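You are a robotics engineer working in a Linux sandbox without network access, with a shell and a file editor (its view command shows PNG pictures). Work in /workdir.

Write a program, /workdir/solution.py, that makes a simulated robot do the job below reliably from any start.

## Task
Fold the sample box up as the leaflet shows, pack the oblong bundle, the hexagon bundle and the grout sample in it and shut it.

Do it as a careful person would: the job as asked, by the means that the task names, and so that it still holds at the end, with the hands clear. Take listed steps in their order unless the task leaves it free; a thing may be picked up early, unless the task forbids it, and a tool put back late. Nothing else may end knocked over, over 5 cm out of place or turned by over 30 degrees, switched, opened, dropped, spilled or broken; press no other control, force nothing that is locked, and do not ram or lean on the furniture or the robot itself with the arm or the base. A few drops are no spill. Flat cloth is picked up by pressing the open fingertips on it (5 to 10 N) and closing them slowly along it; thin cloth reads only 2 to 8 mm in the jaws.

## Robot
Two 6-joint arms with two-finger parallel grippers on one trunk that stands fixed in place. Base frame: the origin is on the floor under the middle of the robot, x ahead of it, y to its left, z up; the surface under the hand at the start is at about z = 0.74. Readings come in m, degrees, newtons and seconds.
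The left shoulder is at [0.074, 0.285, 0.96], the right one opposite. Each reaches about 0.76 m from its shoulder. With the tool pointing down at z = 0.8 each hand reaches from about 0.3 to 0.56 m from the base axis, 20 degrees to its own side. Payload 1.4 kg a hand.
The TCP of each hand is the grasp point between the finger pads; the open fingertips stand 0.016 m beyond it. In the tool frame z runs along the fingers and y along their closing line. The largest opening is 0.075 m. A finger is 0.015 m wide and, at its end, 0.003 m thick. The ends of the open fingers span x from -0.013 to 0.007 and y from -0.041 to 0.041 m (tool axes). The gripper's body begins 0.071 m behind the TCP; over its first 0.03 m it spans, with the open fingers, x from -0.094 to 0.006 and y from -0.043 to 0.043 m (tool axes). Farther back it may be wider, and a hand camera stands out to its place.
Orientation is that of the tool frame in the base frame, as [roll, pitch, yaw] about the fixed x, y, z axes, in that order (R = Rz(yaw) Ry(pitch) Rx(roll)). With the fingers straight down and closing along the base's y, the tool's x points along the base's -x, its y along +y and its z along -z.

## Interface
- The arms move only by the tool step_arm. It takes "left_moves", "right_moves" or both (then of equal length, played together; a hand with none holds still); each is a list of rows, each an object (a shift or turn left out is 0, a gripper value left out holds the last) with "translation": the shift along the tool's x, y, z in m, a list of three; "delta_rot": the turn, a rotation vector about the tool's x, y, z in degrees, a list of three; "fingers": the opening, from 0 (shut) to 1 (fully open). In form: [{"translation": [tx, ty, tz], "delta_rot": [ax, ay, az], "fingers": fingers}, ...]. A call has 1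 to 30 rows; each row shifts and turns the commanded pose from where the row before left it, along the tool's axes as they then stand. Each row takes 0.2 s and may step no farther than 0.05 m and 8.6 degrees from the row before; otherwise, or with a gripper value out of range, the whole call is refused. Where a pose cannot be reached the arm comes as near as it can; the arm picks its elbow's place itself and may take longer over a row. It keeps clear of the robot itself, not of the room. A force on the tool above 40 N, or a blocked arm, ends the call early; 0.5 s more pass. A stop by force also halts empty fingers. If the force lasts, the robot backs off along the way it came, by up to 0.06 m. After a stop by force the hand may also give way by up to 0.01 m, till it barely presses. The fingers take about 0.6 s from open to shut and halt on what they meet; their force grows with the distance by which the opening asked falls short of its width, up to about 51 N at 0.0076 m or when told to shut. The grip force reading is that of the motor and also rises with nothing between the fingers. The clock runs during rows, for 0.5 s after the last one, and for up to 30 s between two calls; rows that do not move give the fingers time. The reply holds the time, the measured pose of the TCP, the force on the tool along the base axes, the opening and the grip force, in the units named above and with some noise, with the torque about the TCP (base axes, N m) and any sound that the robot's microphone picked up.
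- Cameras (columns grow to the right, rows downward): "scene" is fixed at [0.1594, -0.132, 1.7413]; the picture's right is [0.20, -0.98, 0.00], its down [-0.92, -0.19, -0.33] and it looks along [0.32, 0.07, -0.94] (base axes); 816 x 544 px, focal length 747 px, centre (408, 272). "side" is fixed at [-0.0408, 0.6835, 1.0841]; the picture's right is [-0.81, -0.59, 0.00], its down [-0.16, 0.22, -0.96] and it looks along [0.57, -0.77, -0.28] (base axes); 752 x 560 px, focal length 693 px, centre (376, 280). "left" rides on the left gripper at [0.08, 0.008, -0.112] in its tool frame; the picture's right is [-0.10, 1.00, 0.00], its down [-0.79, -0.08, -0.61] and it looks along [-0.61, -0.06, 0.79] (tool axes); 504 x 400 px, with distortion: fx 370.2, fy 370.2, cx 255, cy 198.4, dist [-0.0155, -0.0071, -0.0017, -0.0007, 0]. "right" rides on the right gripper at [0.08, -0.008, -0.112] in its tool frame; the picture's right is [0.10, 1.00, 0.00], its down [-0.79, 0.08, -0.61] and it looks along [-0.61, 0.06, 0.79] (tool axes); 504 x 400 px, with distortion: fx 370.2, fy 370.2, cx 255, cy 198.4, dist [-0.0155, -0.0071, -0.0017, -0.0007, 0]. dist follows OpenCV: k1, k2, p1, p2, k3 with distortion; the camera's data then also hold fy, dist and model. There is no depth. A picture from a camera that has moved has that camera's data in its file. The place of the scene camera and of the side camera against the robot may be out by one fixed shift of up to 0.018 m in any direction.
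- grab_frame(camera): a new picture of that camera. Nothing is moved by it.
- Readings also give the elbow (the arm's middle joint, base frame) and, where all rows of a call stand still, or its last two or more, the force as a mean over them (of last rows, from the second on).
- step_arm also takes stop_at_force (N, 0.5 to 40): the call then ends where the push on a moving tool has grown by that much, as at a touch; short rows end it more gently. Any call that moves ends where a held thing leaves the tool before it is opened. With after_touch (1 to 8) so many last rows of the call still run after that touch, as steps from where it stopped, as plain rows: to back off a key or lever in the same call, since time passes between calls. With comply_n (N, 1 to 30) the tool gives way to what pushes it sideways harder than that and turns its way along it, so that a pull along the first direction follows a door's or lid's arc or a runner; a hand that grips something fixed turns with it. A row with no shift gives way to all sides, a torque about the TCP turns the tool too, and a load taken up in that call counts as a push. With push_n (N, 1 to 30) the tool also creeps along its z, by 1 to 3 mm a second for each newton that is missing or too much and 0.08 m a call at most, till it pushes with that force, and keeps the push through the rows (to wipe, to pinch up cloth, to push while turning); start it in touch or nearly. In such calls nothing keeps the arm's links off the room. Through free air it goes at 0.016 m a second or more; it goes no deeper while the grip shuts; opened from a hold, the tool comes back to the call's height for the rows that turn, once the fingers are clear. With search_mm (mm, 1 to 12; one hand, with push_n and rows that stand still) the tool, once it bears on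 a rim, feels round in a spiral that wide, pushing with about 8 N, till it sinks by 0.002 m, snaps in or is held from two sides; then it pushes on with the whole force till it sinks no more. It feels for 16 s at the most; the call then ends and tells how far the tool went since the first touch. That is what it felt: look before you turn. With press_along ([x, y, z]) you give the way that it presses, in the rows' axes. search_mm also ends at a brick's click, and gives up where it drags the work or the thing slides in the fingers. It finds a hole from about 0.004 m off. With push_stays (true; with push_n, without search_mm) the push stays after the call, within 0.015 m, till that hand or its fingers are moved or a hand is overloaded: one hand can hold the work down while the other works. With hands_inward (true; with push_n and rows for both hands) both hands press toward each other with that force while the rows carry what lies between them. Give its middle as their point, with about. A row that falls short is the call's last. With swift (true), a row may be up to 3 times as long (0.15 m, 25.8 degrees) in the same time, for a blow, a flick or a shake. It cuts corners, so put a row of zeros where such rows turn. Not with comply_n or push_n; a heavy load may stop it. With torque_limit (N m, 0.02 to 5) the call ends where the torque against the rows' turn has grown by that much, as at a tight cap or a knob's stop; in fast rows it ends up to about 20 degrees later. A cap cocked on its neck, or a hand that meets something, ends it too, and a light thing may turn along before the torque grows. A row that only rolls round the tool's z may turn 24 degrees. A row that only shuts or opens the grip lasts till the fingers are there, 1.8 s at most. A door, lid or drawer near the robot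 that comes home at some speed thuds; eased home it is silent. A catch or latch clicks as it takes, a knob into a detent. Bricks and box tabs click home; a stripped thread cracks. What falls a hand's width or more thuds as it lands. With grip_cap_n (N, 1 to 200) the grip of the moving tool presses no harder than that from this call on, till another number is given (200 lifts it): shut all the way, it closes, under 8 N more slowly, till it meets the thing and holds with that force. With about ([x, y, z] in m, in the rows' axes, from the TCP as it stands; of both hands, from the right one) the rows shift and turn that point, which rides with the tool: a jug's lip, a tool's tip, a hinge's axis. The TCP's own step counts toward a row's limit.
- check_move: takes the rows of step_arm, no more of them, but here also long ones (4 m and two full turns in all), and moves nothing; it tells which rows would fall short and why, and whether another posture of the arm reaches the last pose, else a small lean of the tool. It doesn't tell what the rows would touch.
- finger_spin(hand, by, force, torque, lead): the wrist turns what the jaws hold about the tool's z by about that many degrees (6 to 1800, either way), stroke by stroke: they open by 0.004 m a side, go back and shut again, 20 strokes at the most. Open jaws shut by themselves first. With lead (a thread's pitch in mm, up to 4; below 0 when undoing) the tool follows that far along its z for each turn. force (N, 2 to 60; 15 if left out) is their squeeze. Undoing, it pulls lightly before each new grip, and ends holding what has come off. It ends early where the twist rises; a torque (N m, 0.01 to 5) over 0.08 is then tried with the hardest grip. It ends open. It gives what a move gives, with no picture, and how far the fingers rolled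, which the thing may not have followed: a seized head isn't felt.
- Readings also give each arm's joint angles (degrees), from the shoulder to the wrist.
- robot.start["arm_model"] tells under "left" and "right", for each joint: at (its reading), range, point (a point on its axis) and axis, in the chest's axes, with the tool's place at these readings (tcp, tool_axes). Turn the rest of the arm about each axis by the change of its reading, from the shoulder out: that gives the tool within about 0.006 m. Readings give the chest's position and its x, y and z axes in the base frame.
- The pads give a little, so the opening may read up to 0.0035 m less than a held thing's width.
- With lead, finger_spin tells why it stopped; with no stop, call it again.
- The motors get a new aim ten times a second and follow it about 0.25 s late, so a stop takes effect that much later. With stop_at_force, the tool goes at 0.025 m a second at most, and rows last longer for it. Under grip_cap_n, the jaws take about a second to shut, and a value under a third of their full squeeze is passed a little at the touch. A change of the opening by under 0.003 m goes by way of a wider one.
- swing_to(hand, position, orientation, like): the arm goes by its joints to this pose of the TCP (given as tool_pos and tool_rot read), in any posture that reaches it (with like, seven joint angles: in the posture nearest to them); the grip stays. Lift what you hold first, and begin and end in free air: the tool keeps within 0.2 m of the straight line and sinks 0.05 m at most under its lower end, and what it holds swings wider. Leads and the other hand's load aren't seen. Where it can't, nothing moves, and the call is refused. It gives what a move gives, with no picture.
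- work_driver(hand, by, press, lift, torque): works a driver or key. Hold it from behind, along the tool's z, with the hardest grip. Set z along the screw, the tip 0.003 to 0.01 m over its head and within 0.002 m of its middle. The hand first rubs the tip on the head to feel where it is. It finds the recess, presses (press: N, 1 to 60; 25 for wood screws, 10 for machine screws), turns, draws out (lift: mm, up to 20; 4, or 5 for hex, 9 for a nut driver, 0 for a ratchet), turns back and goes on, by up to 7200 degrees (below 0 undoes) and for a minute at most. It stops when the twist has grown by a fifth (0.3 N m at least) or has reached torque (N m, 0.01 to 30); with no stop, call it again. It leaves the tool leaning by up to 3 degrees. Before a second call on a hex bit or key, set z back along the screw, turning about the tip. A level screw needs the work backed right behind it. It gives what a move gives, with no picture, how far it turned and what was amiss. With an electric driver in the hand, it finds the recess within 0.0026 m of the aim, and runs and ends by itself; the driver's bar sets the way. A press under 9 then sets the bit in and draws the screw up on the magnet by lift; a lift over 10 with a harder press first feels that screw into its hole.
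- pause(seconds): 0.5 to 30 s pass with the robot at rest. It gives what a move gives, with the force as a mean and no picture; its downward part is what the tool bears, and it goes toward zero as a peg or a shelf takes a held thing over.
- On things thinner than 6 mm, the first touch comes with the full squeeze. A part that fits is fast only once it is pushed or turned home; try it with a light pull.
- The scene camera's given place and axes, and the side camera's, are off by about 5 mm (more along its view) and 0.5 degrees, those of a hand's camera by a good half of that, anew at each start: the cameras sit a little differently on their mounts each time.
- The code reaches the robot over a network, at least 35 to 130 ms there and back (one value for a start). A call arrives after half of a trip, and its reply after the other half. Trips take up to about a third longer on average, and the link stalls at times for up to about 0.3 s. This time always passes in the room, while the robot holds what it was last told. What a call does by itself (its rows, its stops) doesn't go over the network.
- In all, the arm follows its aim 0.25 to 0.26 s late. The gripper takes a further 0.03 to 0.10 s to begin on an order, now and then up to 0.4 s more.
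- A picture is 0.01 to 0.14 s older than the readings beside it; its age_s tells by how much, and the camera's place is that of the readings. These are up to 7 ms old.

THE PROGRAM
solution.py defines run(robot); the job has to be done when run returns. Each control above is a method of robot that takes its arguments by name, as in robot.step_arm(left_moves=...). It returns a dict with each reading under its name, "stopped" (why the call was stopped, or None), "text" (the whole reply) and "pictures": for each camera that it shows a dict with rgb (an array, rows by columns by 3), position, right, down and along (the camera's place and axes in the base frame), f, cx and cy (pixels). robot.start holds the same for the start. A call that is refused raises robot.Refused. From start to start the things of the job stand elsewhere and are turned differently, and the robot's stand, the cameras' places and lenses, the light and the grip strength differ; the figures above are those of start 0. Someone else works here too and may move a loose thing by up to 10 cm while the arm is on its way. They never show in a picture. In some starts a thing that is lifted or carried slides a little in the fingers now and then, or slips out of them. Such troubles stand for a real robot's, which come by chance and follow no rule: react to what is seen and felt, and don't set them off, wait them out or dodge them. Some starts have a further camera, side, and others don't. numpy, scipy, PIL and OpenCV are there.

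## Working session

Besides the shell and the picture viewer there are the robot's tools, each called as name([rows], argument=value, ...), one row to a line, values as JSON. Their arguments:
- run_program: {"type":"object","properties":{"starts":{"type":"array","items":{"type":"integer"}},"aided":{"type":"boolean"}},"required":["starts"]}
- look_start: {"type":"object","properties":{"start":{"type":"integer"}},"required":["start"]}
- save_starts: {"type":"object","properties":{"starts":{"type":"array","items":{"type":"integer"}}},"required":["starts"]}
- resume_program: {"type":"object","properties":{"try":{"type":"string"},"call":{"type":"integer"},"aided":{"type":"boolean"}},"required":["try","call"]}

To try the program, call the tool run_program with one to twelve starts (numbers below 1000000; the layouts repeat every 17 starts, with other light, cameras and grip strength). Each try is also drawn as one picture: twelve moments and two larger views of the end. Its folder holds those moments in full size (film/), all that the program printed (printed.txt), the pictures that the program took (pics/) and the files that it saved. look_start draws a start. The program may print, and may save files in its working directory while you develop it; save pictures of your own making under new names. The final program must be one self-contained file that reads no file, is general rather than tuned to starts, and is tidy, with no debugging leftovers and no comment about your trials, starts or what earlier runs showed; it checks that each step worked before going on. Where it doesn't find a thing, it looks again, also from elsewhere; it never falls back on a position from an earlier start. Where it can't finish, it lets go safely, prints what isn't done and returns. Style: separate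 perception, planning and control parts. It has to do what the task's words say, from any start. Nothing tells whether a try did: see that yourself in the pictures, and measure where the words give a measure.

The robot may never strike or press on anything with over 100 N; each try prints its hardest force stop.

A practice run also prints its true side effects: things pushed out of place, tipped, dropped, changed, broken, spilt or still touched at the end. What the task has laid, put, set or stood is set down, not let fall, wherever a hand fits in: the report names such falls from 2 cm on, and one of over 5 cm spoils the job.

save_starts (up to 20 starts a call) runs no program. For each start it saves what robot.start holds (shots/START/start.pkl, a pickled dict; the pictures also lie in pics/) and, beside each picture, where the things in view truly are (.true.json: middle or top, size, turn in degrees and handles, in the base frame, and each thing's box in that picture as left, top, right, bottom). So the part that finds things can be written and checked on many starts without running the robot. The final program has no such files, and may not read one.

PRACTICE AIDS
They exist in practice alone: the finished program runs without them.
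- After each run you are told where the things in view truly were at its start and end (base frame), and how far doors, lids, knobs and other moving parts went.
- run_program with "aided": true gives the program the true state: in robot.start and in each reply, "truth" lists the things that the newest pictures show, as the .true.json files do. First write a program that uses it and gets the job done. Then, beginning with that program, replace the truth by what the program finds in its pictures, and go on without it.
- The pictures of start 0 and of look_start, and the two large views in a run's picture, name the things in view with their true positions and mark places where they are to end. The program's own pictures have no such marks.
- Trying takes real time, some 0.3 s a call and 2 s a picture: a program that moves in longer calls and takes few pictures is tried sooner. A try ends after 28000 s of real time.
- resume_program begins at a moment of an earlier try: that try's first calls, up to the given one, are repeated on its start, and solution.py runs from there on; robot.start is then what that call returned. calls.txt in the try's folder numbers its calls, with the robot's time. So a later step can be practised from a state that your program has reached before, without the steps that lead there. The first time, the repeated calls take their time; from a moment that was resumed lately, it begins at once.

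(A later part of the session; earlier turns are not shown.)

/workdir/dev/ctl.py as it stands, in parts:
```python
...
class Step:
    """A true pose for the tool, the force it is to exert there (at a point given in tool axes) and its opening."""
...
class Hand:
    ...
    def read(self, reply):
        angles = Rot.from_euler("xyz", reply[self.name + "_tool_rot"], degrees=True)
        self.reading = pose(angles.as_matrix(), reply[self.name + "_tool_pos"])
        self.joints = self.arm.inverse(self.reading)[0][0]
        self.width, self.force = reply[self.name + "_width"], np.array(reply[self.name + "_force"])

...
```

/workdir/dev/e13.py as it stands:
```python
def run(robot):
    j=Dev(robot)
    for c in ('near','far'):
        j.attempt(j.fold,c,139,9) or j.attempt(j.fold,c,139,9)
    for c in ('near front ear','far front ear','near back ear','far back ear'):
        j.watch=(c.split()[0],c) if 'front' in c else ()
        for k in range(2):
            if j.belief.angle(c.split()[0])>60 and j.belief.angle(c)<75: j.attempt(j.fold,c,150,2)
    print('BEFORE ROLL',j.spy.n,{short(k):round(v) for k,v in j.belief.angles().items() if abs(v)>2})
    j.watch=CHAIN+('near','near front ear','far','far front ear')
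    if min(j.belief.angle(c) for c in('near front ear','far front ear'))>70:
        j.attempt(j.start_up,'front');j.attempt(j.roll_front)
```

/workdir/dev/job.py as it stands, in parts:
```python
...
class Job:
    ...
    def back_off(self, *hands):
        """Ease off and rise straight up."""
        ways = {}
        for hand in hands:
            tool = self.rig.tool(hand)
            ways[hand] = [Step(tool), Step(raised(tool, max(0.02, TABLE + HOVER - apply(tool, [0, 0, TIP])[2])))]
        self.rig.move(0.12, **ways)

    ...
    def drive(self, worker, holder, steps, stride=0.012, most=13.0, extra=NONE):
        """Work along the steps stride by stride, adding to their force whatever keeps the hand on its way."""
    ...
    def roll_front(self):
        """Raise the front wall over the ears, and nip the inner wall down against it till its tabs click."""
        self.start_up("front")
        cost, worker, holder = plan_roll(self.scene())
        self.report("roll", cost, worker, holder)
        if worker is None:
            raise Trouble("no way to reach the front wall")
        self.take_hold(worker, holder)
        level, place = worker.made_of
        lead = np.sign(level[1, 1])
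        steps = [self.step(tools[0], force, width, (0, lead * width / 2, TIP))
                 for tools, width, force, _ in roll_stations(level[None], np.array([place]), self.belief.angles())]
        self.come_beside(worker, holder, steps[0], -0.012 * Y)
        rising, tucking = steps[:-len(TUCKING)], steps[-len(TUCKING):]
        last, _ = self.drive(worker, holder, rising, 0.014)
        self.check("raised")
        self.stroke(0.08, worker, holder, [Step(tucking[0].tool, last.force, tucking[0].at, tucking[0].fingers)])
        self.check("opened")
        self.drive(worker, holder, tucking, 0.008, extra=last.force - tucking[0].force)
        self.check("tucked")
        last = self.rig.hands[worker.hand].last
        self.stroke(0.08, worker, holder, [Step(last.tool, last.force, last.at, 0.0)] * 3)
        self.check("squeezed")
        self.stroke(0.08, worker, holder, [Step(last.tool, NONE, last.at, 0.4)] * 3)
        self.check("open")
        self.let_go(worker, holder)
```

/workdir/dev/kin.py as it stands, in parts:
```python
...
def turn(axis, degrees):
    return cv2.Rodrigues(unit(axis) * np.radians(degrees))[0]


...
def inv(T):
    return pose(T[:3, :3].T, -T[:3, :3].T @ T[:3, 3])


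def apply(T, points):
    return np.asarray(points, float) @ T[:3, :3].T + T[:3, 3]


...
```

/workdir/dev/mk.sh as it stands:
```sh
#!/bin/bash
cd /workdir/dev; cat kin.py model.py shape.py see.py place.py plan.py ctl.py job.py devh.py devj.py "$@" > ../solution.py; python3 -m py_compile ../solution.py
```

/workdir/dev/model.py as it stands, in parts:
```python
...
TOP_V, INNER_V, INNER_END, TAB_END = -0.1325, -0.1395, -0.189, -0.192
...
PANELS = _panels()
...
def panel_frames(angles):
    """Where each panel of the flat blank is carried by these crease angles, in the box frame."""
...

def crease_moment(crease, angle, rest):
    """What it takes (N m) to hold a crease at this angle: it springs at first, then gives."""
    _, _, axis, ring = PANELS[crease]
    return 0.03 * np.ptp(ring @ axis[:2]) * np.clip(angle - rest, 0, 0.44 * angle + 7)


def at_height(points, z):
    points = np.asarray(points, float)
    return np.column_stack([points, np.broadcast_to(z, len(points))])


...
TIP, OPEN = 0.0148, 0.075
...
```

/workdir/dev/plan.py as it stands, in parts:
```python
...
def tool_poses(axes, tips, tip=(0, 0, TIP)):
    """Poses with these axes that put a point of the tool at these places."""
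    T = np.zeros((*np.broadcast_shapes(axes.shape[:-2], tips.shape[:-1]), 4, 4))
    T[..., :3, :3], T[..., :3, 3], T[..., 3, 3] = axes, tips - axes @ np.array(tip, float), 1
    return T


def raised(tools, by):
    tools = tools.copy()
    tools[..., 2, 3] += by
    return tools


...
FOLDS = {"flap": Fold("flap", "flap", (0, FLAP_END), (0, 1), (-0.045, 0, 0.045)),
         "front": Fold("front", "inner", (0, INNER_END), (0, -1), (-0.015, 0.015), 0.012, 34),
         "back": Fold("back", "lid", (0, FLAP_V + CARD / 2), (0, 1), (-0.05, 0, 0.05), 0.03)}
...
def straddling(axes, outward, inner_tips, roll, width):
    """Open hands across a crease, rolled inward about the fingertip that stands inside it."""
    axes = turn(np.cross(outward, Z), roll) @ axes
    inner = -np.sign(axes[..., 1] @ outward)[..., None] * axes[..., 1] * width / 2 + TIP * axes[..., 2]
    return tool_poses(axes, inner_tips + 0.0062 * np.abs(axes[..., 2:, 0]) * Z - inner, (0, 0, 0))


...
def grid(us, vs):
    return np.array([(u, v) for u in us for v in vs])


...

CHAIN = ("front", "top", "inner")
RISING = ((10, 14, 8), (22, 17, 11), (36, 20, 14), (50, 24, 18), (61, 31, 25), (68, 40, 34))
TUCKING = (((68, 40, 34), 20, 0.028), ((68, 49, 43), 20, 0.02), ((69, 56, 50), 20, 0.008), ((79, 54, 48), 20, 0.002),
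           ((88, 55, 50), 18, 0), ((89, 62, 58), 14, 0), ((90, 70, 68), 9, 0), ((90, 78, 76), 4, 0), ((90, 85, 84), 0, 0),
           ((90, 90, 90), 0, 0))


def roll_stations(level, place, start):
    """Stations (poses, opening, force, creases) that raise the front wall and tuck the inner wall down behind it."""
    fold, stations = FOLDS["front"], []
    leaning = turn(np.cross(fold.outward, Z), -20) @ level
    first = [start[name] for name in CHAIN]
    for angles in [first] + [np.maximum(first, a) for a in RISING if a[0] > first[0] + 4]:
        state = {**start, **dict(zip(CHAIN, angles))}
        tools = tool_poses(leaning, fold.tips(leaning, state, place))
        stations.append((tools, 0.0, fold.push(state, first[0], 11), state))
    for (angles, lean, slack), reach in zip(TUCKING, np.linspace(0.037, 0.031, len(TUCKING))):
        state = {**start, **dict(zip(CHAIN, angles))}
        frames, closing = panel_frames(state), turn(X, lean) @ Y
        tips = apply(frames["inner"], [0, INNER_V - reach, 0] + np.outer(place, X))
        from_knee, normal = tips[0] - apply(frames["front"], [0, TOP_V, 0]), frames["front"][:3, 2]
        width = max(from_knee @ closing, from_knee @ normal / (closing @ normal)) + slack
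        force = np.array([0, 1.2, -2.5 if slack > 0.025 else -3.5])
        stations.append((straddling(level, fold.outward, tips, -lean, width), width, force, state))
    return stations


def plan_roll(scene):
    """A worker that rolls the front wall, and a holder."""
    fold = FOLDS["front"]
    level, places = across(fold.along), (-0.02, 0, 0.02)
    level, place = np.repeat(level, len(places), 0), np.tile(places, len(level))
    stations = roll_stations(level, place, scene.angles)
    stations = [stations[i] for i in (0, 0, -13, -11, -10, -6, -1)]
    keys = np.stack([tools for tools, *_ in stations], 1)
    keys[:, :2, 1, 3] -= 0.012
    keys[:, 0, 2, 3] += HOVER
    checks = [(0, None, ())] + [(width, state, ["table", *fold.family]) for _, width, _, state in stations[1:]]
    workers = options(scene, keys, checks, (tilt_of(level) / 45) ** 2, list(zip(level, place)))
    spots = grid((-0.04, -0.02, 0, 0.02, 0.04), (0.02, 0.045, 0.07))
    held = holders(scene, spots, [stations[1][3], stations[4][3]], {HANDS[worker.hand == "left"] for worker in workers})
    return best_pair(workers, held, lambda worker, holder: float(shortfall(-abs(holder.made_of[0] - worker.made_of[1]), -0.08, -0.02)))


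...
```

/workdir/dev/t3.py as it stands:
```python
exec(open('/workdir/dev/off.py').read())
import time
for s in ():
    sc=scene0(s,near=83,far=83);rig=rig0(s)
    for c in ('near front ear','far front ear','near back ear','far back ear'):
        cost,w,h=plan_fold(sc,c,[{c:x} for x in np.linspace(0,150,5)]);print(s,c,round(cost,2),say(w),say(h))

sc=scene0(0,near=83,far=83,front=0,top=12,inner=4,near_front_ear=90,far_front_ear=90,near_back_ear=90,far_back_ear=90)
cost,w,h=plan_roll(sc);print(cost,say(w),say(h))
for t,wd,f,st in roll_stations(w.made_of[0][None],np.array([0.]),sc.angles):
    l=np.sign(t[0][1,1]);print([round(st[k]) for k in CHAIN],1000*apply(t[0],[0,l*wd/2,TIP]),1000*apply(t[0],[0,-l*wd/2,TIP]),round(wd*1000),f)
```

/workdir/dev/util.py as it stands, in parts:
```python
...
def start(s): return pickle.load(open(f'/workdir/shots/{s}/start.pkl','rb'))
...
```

```bash
cd /workdir; grep -v ' LOOK' runs/023_start0/log.txt | cut -c1-170 | sed -n '7,200p' | grep -v CKPT
```

```text
PLAN far 0.70 l c=0.40 at=55.0 tilt=24 az=68 x=177 | r c=0.30 at=[-25.  30.   3.] tilt=24 az=-150 x=146
  CHECK over [0.415, -0.009, 0.741] 28.0 far=135 near=78  l: w=0.0 miss=[ 0.1 -3.5  1.3] Fz=2.3 r: w=0.1 miss=[ 3.1  1.2 -0.9] Fz=15.4
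PLAN near front ear 2.50 r c=2.01 at=-108.0 tilt=24 az=-158 x=93 | l c=0.07 at=[50. 20.  3.] tilt=12 az=60 x=91
   120 12/120 at -92 -125 17 FF [0.3 0.1 0.1] miss 2 -1 2 w0 | 79 7
   122 24/120 at -83 -122 19 FF [0.5 0.2 0.2] miss 5 -1 2 w0 | 79 20
   124 33/120 at -73 -117 21 FF [0.9 0.4 0.2] miss 2 -1 1 w0 | 79 36
   126 45/120 at -64 -110 24 FF [0.8 0.6 0.3] miss 1 -1 1 w0 | 79 54
   128 57/120 at -57 -99 26 FF [0.7 0.9 0.3] miss 1 -1 -0 w0 | 79 72
   130 69/120 at -51 -87 27 FF [0.5 1.1 0.2] miss -0 -2 -1 w0 | 79 89
   132 81/120 at -47 -76 28 FF [0.1 1.2 0.1] miss -0 -3 -1 w0 | 79 103
   134 93/120 at -45 -65 28 FF [-0.3  1.1  0.1] miss 1 -2 0 w0 | 79 116
   136 105/120 at -50 -53 26 FF [-0.8  0.9  0. ] miss 4 -2 2 w0 | 79 136
   138 115/120 at -58 -45 24 FF [-1.1  0.6  0.1] miss 6 -2 3 w0 | 76 150
   140 120/120 at -62 -43 23 FF [-1.   0.3  0.1] miss 6 -1 3 w0 | 73 155
   142 120/120 at -60 -43 24 FF [-0.6  0.3  0.1] miss 4 -1 2 w0 | 72 151
   144 120/120 at -60 -43 23 FF [-0.4  0.3  0.1] miss 4 -1 2 w0 | 72 151
  CHECK over [0.415, -0.009, 0.741] 28.0 far=80 near=72 nfe=151  l: w=0.0 miss=[ 1.1 -2.5  3. ] Fz=11.7 r: w=0.1 miss=[ 3.7 -0.9  2. ] Fz=-0.1
PLAN far front ear 4.73 r c=3.53 at=122.0 tilt=24 az=180 x=90 | l c=0.07 at=[ 50. 100.   3.] tilt=12 az=150 x=-179
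   161 12/124 at 111 -129 28 FF [-0.3  0.1  0.1] miss -1 0 1 w0 | 84 8
   163 24/124 at 101 -125 32 FF [-0.5  0.3  0.1] miss -3 0 -0 w0 | 89 14
   165 36/124 at 89 -123 31 FF [-0.7  0.5  0.2] miss -0 4 2 w0 | 92 24
   167 46/124 at 79 -117 31 FF [-0.7  0.9  0.4] miss 3 5 3 w0 | 92 39
   169 53/124 at 76 -108 34 FF [-0.4  1.5  0.4] miss 2 1 0 w0 | 88 54
   171 65/124 at 70 -92 35 FF [-0.1  1.8  0.3] miss 1 -4 1 w0 | 86 79
   173 74/124 at 68 -85 37 FF [0.  1.6 0.4] miss -3 -4 0 w0 | 87 88
   175 83/124 at 63 -81 39 FF [-0.3  1.3  0.8] miss -3 -2 -1 w0 | 81 94
   177 94/124 at 59 -69 38 FF [-0.2  1.3  0.9] miss -2 -3 0 w0 | 79 113
   179 104/124 at 60 -59 38 FF [-0.1  0.9  1.1] miss -1 -3 -0 w0 | 76 125
   181 116/124 at 73 -50 45 FF [0.3 0.6 1.1] miss -6 -2 -8 w0 | 70 140
   183 118/124 at 72 -50 42 FF [0.3 0.5 0.3] miss -4 -1 -5 w0 | 70 140
   185 124/124 at 73 -49 35 FF [ 0.6  0.3 -0.2] miss -0 1 0 w0 | 70 144
  CHECK over [0.415, -0.009, 0.741] 28.0 far=70 ffe=145 nfe=87  l: w=0.0 miss=[ 3.  -4.3  3. ] Fz=10.7 r: w=0.1 miss=[-0.3  1.   0.4] Fz=0.3
PLAN near back ear 4.93 l c=3.59 at=-122.0 tilt=16 az=45 x=69 | r c=0.11 at=[   0. -100.    3.] tilt=12 az=180 x=180
  CHECK over [0.415, -0.009, 0.741] 28.0 far=70 ffe=83 near=75 nbe=154 nfe=87  l: w=0.0 miss=[ 2.6 -1.1  0.2] Fz=0.9 r: w=0.1 miss=[ 2.8  0.2 -1.1] Fz=13.2
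PLAN far back ear 3.59 l c=2.65 at=108.0 tilt=8 az=90 x=-136 | r c=0.07 at=[   0. -100.    3.] tilt=12 az=-150 x=120
  CHECK over [0.415, -0.009, 0.742] 28.0 far=70 fbe=152 ffe=83 near=71 nbe=87 nfe=87  l: w=0.0 miss=[-1.4 -0.9  0.1] Fz=0.7 r: w=0.1 miss=[ 3.2  1.  -0. ] Fz=13.8
BEFORE ROLL 249 {'near': 71, 'nfe': 87, 'nbe': 87, 'far': 70, 'ffe': 83, 'fbe': 86}
PLAN lift front 0.00 r c=1.02 at=[   8. -118.    3.] tilt=21 az=-172 x=179 | -
PLAN roll 0.47 r c=0.19 at=-20.0 tilt=24 az=-126 x=175 | l c=0.28 at=[ 0. 70.  3.] tilt=12 az=150 x=-179
   274 14/163 at -13 -185 15 FF [0.  0.3 0.2] miss 3 0 3 w0 | 2 9 9 71 87 70 83
   276 26/163 at -13 -182 25 FF [0.1 0.6 0.7] miss 2 1 4 w0 | 5 12 11 71 87 70 83
   278 37/163 at -13 -178 38 FF [0.1 0.8 1.3] miss 2 2 1 w0 | 8 14 13 71 87 70 83
   280 51/163 at -14 -172 52 FF [0.2 1.  1.4] miss 3 3 -1 w0 | 11 17 15 71 87 70 83
   282 63/163 at -13 -166 60 FF [0.5 1.5 1.1] miss 2 6 0 w0 | 13 20 18 71 87 70 83
   284 72/163 at -13 -158 67 FF [0.8 2.2 0.8] miss 2 5 -1 w0 | 15 23 21 71 87 70 83
   286 84/163 at -12 -149 71 FF [1.  2.8 0.5] miss 1 3 3 w0 | 24 24 22 71 87 70 83
   288 96/163 at -12 -135 81 FF [1.1 3.2 0.6] miss -3 0 -3 w0 | 35 24 21 71 87 70 83
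   290 108/163 at -12 -123 87 FF [1.  3.4 0. ] miss -6 -1 -4 w0 | 44 24 21 71 87 70 83
   292 116/163 at -13 -116 88 FF [ 0.6  3.4 -0.5] miss -7 -1 -3 w0 | 49 24 21 71 87 70 83
   294 122/163 at -16 -108 88 FF [ 0.1  3.3 -1. ] miss -4 -3 -2 w0 | 57 21 18 71 87 70 83
   296 132/163 at -19 -97 87 FF [-0.2  3.1 -1.4] miss -1 -4 0 w0 | 66 20 17 71 87 70 83
   298 144/163 at -23 -85 85 FF [-0.4  2.8 -1.7] miss 3 -4 2 w0 | 77 18 15 71 87 70 84
   300 154/163 at -26 -77 82 FF [-0.3  2.3 -1.9] miss 6 -2 2 w0 | 84 17 14 71 87 70 87
   302 163/163 at -26 -70 81 FF [-0.   2.  -2.3] miss 6 -2 1 w0 | 90 17 14 71 93 70 94
   304 163/163 at -26 -70 81 FF [ 0.4  2.  -2.4] miss 6 -1 1 w0 | 90 17 14 71 94 70 94
   306 163/163 at -25 -70 81 FF [ 0.8  1.9 -2.5] miss 5 -1 0 w0 | 90 17 14 71 94 70 94
   308 163/163 at -25 -70 81 FF [ 1.1  1.9 -2.6] miss 5 -1 1 w0 | 90 17 14 71 94 70 94
  CHECK raised [0.416, -0.01, 0.741] 28.0 far=70 fbe=86 ffe=94 front=90 inner=14 near=71 nbe=87 nfe=94 top=16  l: w=0.0 miss=[ 2.5 -3.   2.4] Fz=11.1 r: w=0.0 miss=[ 4.6 
  CHECK opened [0.416, -0.01, 0.741] 28.0 far=70 fbe=86 ffe=101 front=94 inner=15 near=71 nbe=87 nfe=101 top=17  l: w=0.0 miss=[ 2.6 -3.   2.4] Fz=9.8 r: w=69.2 miss=[ 1.
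   315 8/87 at -20 -65 76 FF [ 1.1  1.9 -3.2] miss -0 -1 -2 w65 | 95 18 15 71 105 70 104
   317 16/87 at -19 -62 71 FF [ 1.1  1.9 -3.7] miss -1 -1 -4 w58 | 97 23 18 70 113 70 111
   319 22/87 at -19 -59 67 FF [ 1.2  1.9 -4.2] miss -1 -1 -6 w50 | 100 27 19 69 127 69 127
   321 25/87 at -19 -57 66 FF [ 1.4  2.1 -5.2] miss -1 -1 -6 w50 | 102 26 19 68 134 68 135
   323 29/87 at -19 -53 64 FF [ 1.6  2.3 -6.1] miss -1 -2 -4 w46 | 106 30 19 67 145 67 145
   325 34/87 at -19 -51 62 FF [ 1.6  2.3 -6.7] miss -1 2 -4 w46 | 107 34 19 66 148 66 148
   327 39/87 at -19 -47 59 FF [ 1.8  2.7 -7.4] miss -1 1 -5 w43 | 108 42 18 64 149 64 149
   329 43/87 at -19 -45 56 FF [ 2.   3.  -8.3] miss -1 1 -5 w43 | 110 50 18 62 151 62 151
   331 48/87 at -19 -45 52 FF [ 2.2  3.4 -9.3] miss -1 -0 -6 w44 | 112 58 17 60 156 60 156
   333 51/87 at -19 -40 48 FF [  2.4   3.6 -10.2] miss -1 -6 -5 w38 | 116 65 17 55 158 55 158
   335 52/87 at -19 -39 45 FF [  2.5   3.1 -10.9] miss -1 -7 -3 w38 | 118 70 16 53 160 53 160
   337 53/87 at -19 -39 42 FF [  2.4   2.5 -11. ] miss -1 -8 -1 w38 | 120 72 16 51 161 51 161
   339 54/87 at -19 -39 42 FF [  2.2   1.6 -10.9] miss -1 -8 -1 w38 | 120 73 16 49 161 49 161
   341 54/87 at -19 -40 41 FF [  2.    0.8 -10.7] miss -1 -7 -1 w38 | 121 73 16 49 162 49 162
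   343 55/87 at -19 -41 40 FF [  1.7   0.  -10.4] miss -1 -6 -1 w39 | 121 74 16 48 162 48 162
   345 58/87 at -18 -40 33 FF [  1.6  -0.6 -10.3] miss -2 -10 4 w35 | 120 89 17 48 171 48 171
   347 58/87 at -18 -40 33 FF [ 1.  -1.9 -8.9] miss -2 -9 4 w35 | 120 90 17 48 171 48 171
   349 58/87 at -18 -41 33 FF [ 0.3 -3.2 -7.4] miss -2 -8 4 w35 | 120 91 17 48 171 48 171
   351 58/87 at -18 -42 33 FF [-0.3 -4.4 -6. ] miss -2 -7 4 w35 | 120 92 16 48 171 49 171
   353 58/87 at -18 -45 34 FF [-0.9 -5.4 -4.6] miss -2 -5 3 w35 | 116 97 16 52 171 52 171
   355 61/87 at -19 -48 34 FF [-1.3 -6.  -3.7] miss -1 -3 0 w35 | 115 100 15 54 172 54 172
   357 68/87 at -18 -52 35 FF [-1.4 -6.3 -3.4] miss -2 -4 -5 w28 | 109 109 15 59 172 60 172
   359 70/87 at -18 -53 34 FF [-1.3 -6.6 -4.4] miss -2 -5 -6 w28 | 109 110 14 60 172 60 172
   361 71/87 at -18 -53 34 FF [-1.1 -6.9 -5.5] miss -2 -5 -6 w28 | 109 110 13 60 172 61 172
   363 71/87 at -19 -54 34 FF [-0.9 -7.1 -6.7] miss -1 -4 -7 w28 | 109 111 13 60 172 61 172
   365 72/87 at -19 -54 34 FF [-0.7 -7.4 -7.9] miss -1 -5 -7 w25 | 108 113 12 60 171 61 172
   367 72/87 at -19 -54 34 FF [-0.4 -7.7 -9.2] miss -1 -5 -7 w25 | 108 114 11 60 171 61 172
TROUBLE the card does not give
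```

```bash
cd /workdir; grep -v ' LOOK' runs/023_start8/log.txt | cut -c1-170 | grep -v '^   [0-9]' | grep -v CKPT
```

```text
PLAN lift near 0.00 l c=0.00 at=[-72. -28.   3.] tilt=3 az=-180 x=90 | -
PLAN lift near 0.00 l c=0.00 at=[-72. -28.   3.] tilt=3 az=-180 x=90 | -
PLAN near 0.39 r c=0.21 at=-55.0 tilt=16 az=180 x=90 | l c=0.07 at=[ 25. -25.   3.] tilt=12 az=30 x=149
  CHECK over [0.396, 0.111, 0.741] 39.0 near=138 nbe=-7 nfe=-7  l: w=0.1 miss=[ 1.2 -0.3  1.5] Fz=12.9 r: w=0.0 miss=[ 3.8  0.1 -0.4] Fz=5.7
PLAN lift far 0.00 l c=0.02 at=[72. 55.  3.] tilt=3 az=-0 x=90 | -
PLAN lift far 0.00 l c=0.03 at=[72. 55.  3.] tilt=3 az=-0 x=90 | -
PLAN far 0.44 l c=0.31 at=55.0 tilt=16 az=45 x=135 | r c=0.12 at=[-25.  30.   3.] tilt=12 az=-120 x=91
  CHECK over [0.392, 0.106, 0.741] 39.0 far=135 near=82  l: w=0.0 miss=[-0.6  0.2  0.2] Fz=2.7 r: w=0.0 miss=[3.4 4.3 3.4] Fz=12.4
PLAN near front ear 2.34 r c=1.86 at=-108.0 tilt=24 az=-158 x=93 | l c=0.28 at=[ 50. -20.   3.] tilt=12 az=60 x=121
  CHECK over [0.392, 0.106, 0.741] 40.0 far=80 near=77 nfe=145  l: w=0.0 miss=[0.5 0.5 1.5] Fz=10.9 r: w=0.0 miss=[3.3 0.4 1.6] Fz=-0.8
PLAN far front ear 4.87 l c=4.34 at=122.0 tilt=32 az=90 x=144 | r c=0.23 at=[ -50. -100.    3.] tilt=12 az=-120 x=91
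  CHECK over [0.392, 0.107, 0.742] 40.0 far=79 ffe=142 near=75 nfe=84  l: w=0.0 miss=[-0.1  0.3  1.7] Fz=0.3 r: w=0.0 miss=[4.1 0.  1.5] Fz=13.3
PLAN near back ear 4.46 l c=3.47 at=-122.0 tilt=8 az=-45 x=45 | r c=0.29 at=[ -50. -100.    3.] tilt=24 az=-120 x=176
  CHECK over [0.395, 0.107, 0.741] 38.0 ffe=83 near=92 nbe=162 nfe=84  l: w=0.0 miss=[ 1.9 -4.2 -4.8] Fz=10.0 r: w=0.0 miss=[4.  1.9 1.2] Fz=12.0
PLAN far back ear 3.22 l c=2.72 at=108.0 tilt=24 az=45 x=175 | r c=0.07 at=[-50. -20.   3.] tilt=12 az=150 x=150
  CHECK over [0.395, 0.107, 0.741] 38.0 far=91 fbe=155 ffe=83 near=77 nbe=96 nfe=84  l: w=0.0 miss=[ 0.4  1.3 -3.6] Fz=4.8 r: w=0.0 miss=[3.7 0.5 1.2] Fz=11.7
BEFORE ROLL 275 {'near': 77, 'nfe': 84, 'nbe': 96, 'far': 80, 'ffe': 83, 'fbe': 89}
PLAN lift front 0.00 - | -
TROUBLE no way to lift the front
PLAN lift front 0.00 - | -
TROUBLE no way to lift the front
```

```bash
cd /workdir; python3 - <<'E'
s=open('dev/model.py').read()
a=s.index("def crease_moment(");b=s.index("def at_height(")
s=s[:a]+'''def crease_moment(crease, angle, rest):
    """What it takes (N m) to hold a crease at this angle: it springs at first, then gives at an even moment."""
    _, _, axis, ring = PANELS[crease]
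    return np.ptp(ring @ axis[:2]) * (1.15 + 0.003 * angle) * np.clip((angle - rest) / (0.79 * rest + 13), 0, 1)


'''+s[b:]
open('dev/model.py','w').write(s)
s=open('dev/plan.py').read()
a=s.index('CHAIN = (');b=s.index("def plan_roll(")
s=s[:a]+'''CHAIN = ("front", "top", "inner")
RISING = (((4, 20, 13), 13), ((6, 30, 19), 11), ((8, 42, 24), 9), ((10, 55, 28), 9), ((13, 65, 31), 11), ((25, 65, 31), 14),
          ((40, 65, 31), 17), ((55, 64, 30), 20), ((68, 62, 29), 22))
TUCKING = (((68, 62, 29), 22, 0.014), ((79, 62, 30), 22, 0.004), ((88, 63, 34), 21, 0), ((89, 70, 46), 16, 0),
           ((90, 79, 57), 10, 0), ((90, 85, 69), 4, 0), ((90, 89, 80), 0, 0), ((90, 90, 90), 0, 0))


def roll_stations(level, place, start):
    """Stations (poses, opening, force, creases) that raise the front wall and tuck the inner wall down behind it.
    The top only bends while the push runs along the front wall, so it is curled while that wall is still low."""
    fold, stations = FOLDS["front"], []
    first = np.array([start[name] for name in CHAIN])
    for angles, lean in ((first, 15), *(s for s in RISING if sum(s[0]) > first.sum() + 6)):
        state = {**start, **dict(zip(CHAIN, np.maximum(first, angles)))}
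        leaning, frames = turn(X, lean) @ level, panel_frames(state)
        lever = max(apply(inv(frames["front"]) @ frames["inner"], [0, INNER_END + 0.008, 0])[2], 0.025)
        force = frames["front"][:3, 1] * crease_moment("top", state["top"], first[1]) / lever
        stations.append((tool_poses(leaning, fold.tips(leaning, state, place)), 0.0, force, state))
    for (angles, lean, slack), reach in zip(TUCKING, np.linspace(0.037, 0.031, len(TUCKING))):
        state = {**start, **dict(zip(CHAIN, angles))}
        frames, closing = panel_frames(state), turn(X, lean) @ Y
        tips = apply(frames["inner"], [0, INNER_V - reach, 0] + np.outer(place, X))
        from_knee, normal = tips[0] - apply(frames["front"], [0, TOP_V, 0]), frames["front"][:3, 2]
        width = max(from_knee @ closing, from_knee @ normal / (closing @ normal)) + slack
        stations.append((straddling(level, fold.outward, tips, -lean, width), width, 5.5 * frames["front"][:3, 1], state))
    return stations


'''+s[b:]
s=s.replace("for i in (0, 0, -13, -11, -10, -6, -1)]","for i in (0, 0, -13, -11, -8, -5, -1)]")
s=s.replace("spots = grid((-0.04, -0.02, 0, 0.02, 0.04), (0.02, 0.045, 0.07))","spots = grid((-0.04, -0.02, 0, 0.02, 0.04), (0.02, 0.04, 0.06))")
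open('dev/plan.py','w').write(s)
s=open('dev/job.py').read()
s=s.replace('''            ways[hand] = [Step(tool), Step(raised(''','''            width = self.rig.hands[hand].width
            ways[hand] = [Step(tool, fingers=min(width / OPEN + 0.2, 1) if width > 0.002 else None)] * 3 + [Step(raised(''')
s=s.replace("last, _ = self.drive(worker, holder, rising, 0.014)","last, _ = self.drive(worker, holder, rising, 0.012)")
open('dev/job.py','w').write(s)
E
sed -i "s/j.attempt(j.fold,c,139,9) or j.attempt(j.fold,c,139,9)/j.attempt(j.fold,c,150,9) or j.attempt(j.fold,c,150,9)/; s/j.watch=(c.split()\[0\],c) if 'front' in c else ()/pass/; s/j.fold,c,150,2/j.fold,c,143,2/; s/j.belief.angle(c)<75/j.belief.angle(c)<70/" dev/e13.py; dev/mk.sh e13.py; python3 dev/t3.py
```

```text
1.02849207992504 r c=0.33 at=-20.0 tilt=17 az=-115 x=178 l c=0.70 at=[ 0. 60.  3.] tilt=12 az=150 x=-179
[0, 12, 4] [   7.9 -188.7    4.9] [   7.9 -188.7    4.9] 0 [0. 0. 0.]
[4, 20, 13] [   7.9 -180.9   26.2] [   7.9 -180.9   26.2] 0 [ 0.   3.  -0.2]
[6, 30, 19] [   7.9 -169.6   40.4] [   7.9 -169.6   40.4] 0 [ 0.   5.  -0.5]
[8, 42, 24] [   8.2 -154.    49.5] [   8.2 -154.    49.5] 0 [ 0.   5.2 -0.7]
[10, 55, 28] [   8.2 -136.    54.6] [   8.2 -136.    54.6] 0 [ 0.   4.8 -0.8]
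[13, 65, 31] [   0.  -124.1   56.5] [   0.  -124.1   56.5] 0 [ 0.   4.7 -1.1]
[25, 65, 31] [   0.  -111.6   64.1] [   0.  -111.6   64.1] 0 [ 0.   4.4 -2.1]
[40, 65, 31] [  0.  -94.   69.4] [  0.  -94.   69.4] 0 [ 0.   3.7 -3.1]
[55, 64, 30] [  0.  -76.6  71. ] [  0.  -76.6  71. ] 0 [ 0.   2.8 -4. ]
[68, 62, 29] [  0.  -61.9  69.7] [  0.  -61.9  69.7] 0 [ 0.   1.8 -4.5]
[68, 62, 29] [  0.  -62.1  69.5] [   0.  -116.5   47.5] 59 [ 0.   2.1 -5.1]
[79, 62, 30] [  0.  -50.3  63.8] [  0.  -95.5  45.6] 49 [ 0.   1.  -5.4]
[88, 63, 34] [  0.  -41.9  55. ] [  0.  -84.3  38.7] 45 [ 0.   0.2 -5.5]
[89, 70, 46] [  0.  -44.   42.5] [  0.  -83.5  31.2] 41 [ 0.   0.1 -5.5]
[90, 79, 57] [  0.  -50.2  31.5] [  0.  -83.   25.7] 33 [ 0.   0.  -5.5]
[90, 85, 69] [  0.  -58.8  25.1] [  0.  -83.   23.4] 24 [ 0.   0.  -5.5]
[90, 89, 80] [  0.  -66.9  22.4] [  0.  -83.   22.4] 16 [ 0.   0.  -5.5]
[90, 90, 90] [  0.  -73.   22.3] [  0.  -83.   22.3] 10 [ 0.   0.  -5.5]
```

run_program(starts=[0,17], aided=true)

```text
start 0: the program ran to its end; ended at 477 s after 381 calls; force stops 0; side effects: none; picture: runs/024_start0/film.png
truly, at the start (base frame, m): sample box middle [0.415, -0.011, 0.741], turned 27.0 degrees; oblong bundle middle [0.444, -0.365, 0.75], turned -12.0 degrees; sample box inside top [0.415, -0.009, 0.743], turned 27.0 degrees; hexagon bundle middle [0.358, -0.232, 0.75], turned 76.0 degrees; grout sample middle [0.57, -0.247, 0.755], turned -47.0 degrees; sample box left back ear middle [0.263, 0.033, 0.741], turned to 0.0 degrees (shut 90.0, open 0.0); sample box back wall middle [0.368, 0.085, 0.741], turned to -0.0 degrees (shut 90.0, open 0.0); sample box left lid wing middle [0.225, 0.132, 0.741], turned to 0.0 degrees (shut 90.0, open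 0.0); sample box left side middle [0.311, -0.063, 0.741], turned to 0.0 degrees (shut 90.0, open 0.0); sample box lid middle [0.322, 0.177, 0.741], turned to -0.0 degrees (shut 90.0, open 0.0); sample box left front ear middle [0.359, -0.159, 0.741], turned to -0.0 degrees (shut 90.0, open 0.0); sample box right back ear middle [0.472, 0.137, 0.741], turned to 0.0 degrees (shut 90.0, open 0.0); sample box lid flap middle [0.278, 0.264, 0.741], turned to 0.0 degrees (shut 90.0, open 0.0); sample box right lid wing middle [0.416, 0.227, 0.741], turned to 0.0 degrees (shut 90.0, open 0.0); sample box front wall middle [0.463, -0.107, 0.741], turned to -0.0 degrees (shut 90.0, open 0.0); sample box right side middle [0.52, 0.042, 0.741], turned to 0.0 degrees (shut 90.0, open 0.0)
truly, at the end (base frame, m): sample box middle [0.413, -0.003, 0.741], turned 27.0 degrees; oblong bundle middle [0.444, -0.365, 0.75], turned -12.0 degrees; sample box inside top [0.412, -0.002, 0.743], turned 27.0 degrees; hexagon bundle middle [0.358, -0.232, 0.75], turned 76.0 degrees; grout sample middle [0.57, -0.247, 0.755], turned -47.0 degrees; sample box right front ear middle [0.512, -0.048, 0.771], turned to 76.4 degrees (shut 90.0, open 0.0); sample box front wall middle [0.462, -0.098, 0.743], turned to 4.2 degrees (shut 90.0, open 0.0); sample box inner wall middle [0.482, -0.137, 0.769], turned to 46.3 degrees (shut 90.0, open 0.0); sample box left back ear middle [0.317, 0.041, 0.769], turned to 80.4 degrees (shut 90.0, open 0.0); sample box left front ear middle [0.393, -0.107, 0.769], turned to 80.1 degrees (shut 90.0, open 0.0); sample box wall top middle [0.475, -0.124, 0.746], turned to 10.9 degrees (shut 90.0, open 0.0); sample box right back ear middle [0.435, 0.101,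 0.771], turned to 82.9 degrees (shut 90.0, open 0.0); sample box back wall middle [0.363, 0.092, 0.742], turned to 0.0 degrees (shut 90.0, open 0.0); sample box left side middle [0.33, -0.046, 0.767], turned to 85.7 degrees (shut 90.0, open 0.0); sample box right side middle [0.498, 0.041, 0.767], turned to 80.8 degrees (shut 90.0, open 0.0); sample box lid middle [0.317, 0.183, 0.742], turned to -0.0 degrees (shut 90.0, open 0.0)
truly, parts that move: sample box left back ear turns from 90 (shut) to 0 (open) degrees: 0 at the start, -21.5 to 141.4 on the way, 80.4 at the end; sample box back wall turns from 90 (shut) to 0 (open) degrees: -0 at the start, -0.8 to 1.8 on the way, 0 at the end; sample box left lid wing turns from 90 (shut) to 0 (open) degrees: 0 at the start, 0 to 0 on the way, 0 at the end; sample box left side turns from 90 (shut) to 0 (open) degrees: 0 at the start, 0 to 143.9 on the way, 85.7 at the end; sample box lid turns from 90 (shut) to 0 (open) degrees: -0 at the start, -0.2 to 0.1 on the way, -0 at the end; sample box left front ear turns from 90 (shut) to 0 (open) degrees: -0 at the start, -21.6 to 142.4 on the way, 80.1 at the end; sample box right back ear turns from 90 (shut) to 0 (open) degrees: 0 at the start, -5 to 147.1 on the way, 82.9 at the end; sample box lid flap turns from 90 (shut) to 0 (open) degrees: 0 at the start, 0 to 0 on the way, 0 at the end

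start 17: the program ran to its end; ended at 636 s after 457 calls; force stops 0; side effects: none; picture: runs/024_start17/film.png
truly, at the start (base frame, m): sample box middle [0.415, -0.011, 0.741], turned 27.0 degrees; oblong bundle middle [0.444, -0.365, 0.75], turned -12.0 degrees; sample box inside top [0.415, -0.009, 0.743], turned 27.0 degrees; hexagon bundle middle [0.358, -0.232, 0.75], turned 76.0 degrees; grout sample middle [0.57, -0.247, 0.755], turned -47.0 degrees; sample box left back ear middle [0.263, 0.033, 0.741], turned to 0.0 degrees (shut 90.0, open 0.0); sample box left front ear middle [0.359, -0.159, 0.741], turned to -0.0 degrees (shut 90.0, open 0.0); sample box left lid wing middle [0.225, 0.132, 0.741], turned to 0.0 degrees (shut 90.0, open 0.0); sample box back wall middle [0.368, 0.085, 0.741], turned to -0.0 degrees (shut 90.0, open 0.0); sample box left side middle [0.311, -0.063, 0.741], turned to 0.0 degrees (shut 90.0, open 0.0); sample box lid middle [0.322, 0.177, 0.741], turned to -0.0 degrees (shut 90.0, open 0.0); sample box inner wall middle [0.489, -0.158, 0.741], turned to -0.0 degrees (shut 90.0, open 0.0); sample box lid flap middle [0.278, 0.264, 0.741], turned to 0.0 degrees (shut 90.0, open 0.0); sample box wall top middle [0.476, -0.132, 0.741], turned to -0.0 degrees (shut 90.0, open 0.0); sample box right back ear middle [0.472, 0.137, 0.741], turned to 0.0 degrees (shut 90.0, open 0.0); sample box right lid wing middle [0.416, 0.227, 0.741], turned to 0.0 degrees (shut 90.0, open 0.0)
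truly, at the end (base frame, m): sample box middle [0.408, 0.023, 0.741], turned 22.0 degrees; oblong bundle middle [0.444, -0.365, 0.75], turned -12.0 degrees; sample box inside top [0.408, 0.025, 0.743], turned 22.0 degrees; hexagon bundle middle [0.358, -0.232, 0.75], turned 76.0 degrees; grout sample middle [0.57, -0.247, 0.755], turned -47.0 degrees; sample box right front ear middle [0.504, -0.029, 0.773], turned to 79.5 degrees (shut 90.0, open 0.0); sample box left back ear middle [0.317, 0.077, 0.769], turned to 80.1 degrees (shut 90.0, open 0.0); sample box front wall middle [0.448, -0.077, 0.742], turned to 0.0 degrees (shut 90.0, open 0.0); sample box inner wall middle [0.465, -0.12, 0.766], turned to 5.6 degrees (shut 90.0, open 0.0); sample box left front ear middle [0.379, -0.078, 0.769], turned to 80.0 degrees (shut 90.0, open 0.0); sample box right back ear middle [0.444, 0.124, 0.773], turned to 85.7 degrees (shut 90.0, open 0.0); sample box back wall middle [0.369, 0.123, 0.742], turned to 0.0 degrees (shut 90.0, open 0.0); sample box wall top middle [0.458, -0.103, 0.744], turned to 44.6 degrees (shut 90.0, open 0.0); sample box left side middle [0.322, -0.011, 0.767], turned to 86.6 degrees (shut 90.0, open 0.0); sample box right side middle [0.499, 0.059, 0.766], turned to 75.4 degrees (shut 90.0, open 0.0); sample box lid middle [0.331, 0.218, 0.742], turned to -0.0 degrees (shut 90.0, open 0.0)
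truly, parts that move: sample box left back ear turns from 90 (shut) to 0 (open) degrees: 0 at the start, -24.4 to 138.5 on the way, 80.1 at the end; sample box left front ear turns from 90 (shut) to 0 (open) degrees: -0 at the start, -24.4 to 142.7 on the way, 80 at the end; sample box left lid wing turns from 90 (shut) to 0 (open) degrees: 0 at the start, 0 to 0 on the way, 0 at the end; sample box back wall turns from 90 (shut) to 0 (open) degrees: -0 at the start, -0.5 to 1.4 on the way, 0 at the end; sample box left side turns from 90 (shut) to 0 (open) degrees: 0 at the start, 0 to 145 on the way, 86.6 at the end; sample box lid turns from 90 (shut) to 0 (open) degrees: -0 at the start, -0.3 to 0.1 on the way, -0 at the end; sample box inner wall turns from 90 (shut) to 0 (open) degrees: -0 at the start, -0 to 18.3 on the way, 5.6 at the end; sample box lid flap turns from 90 (shut) to 0 (open) degrees: 0 at the start, 0 to 0 on the way, 0 at the end
```

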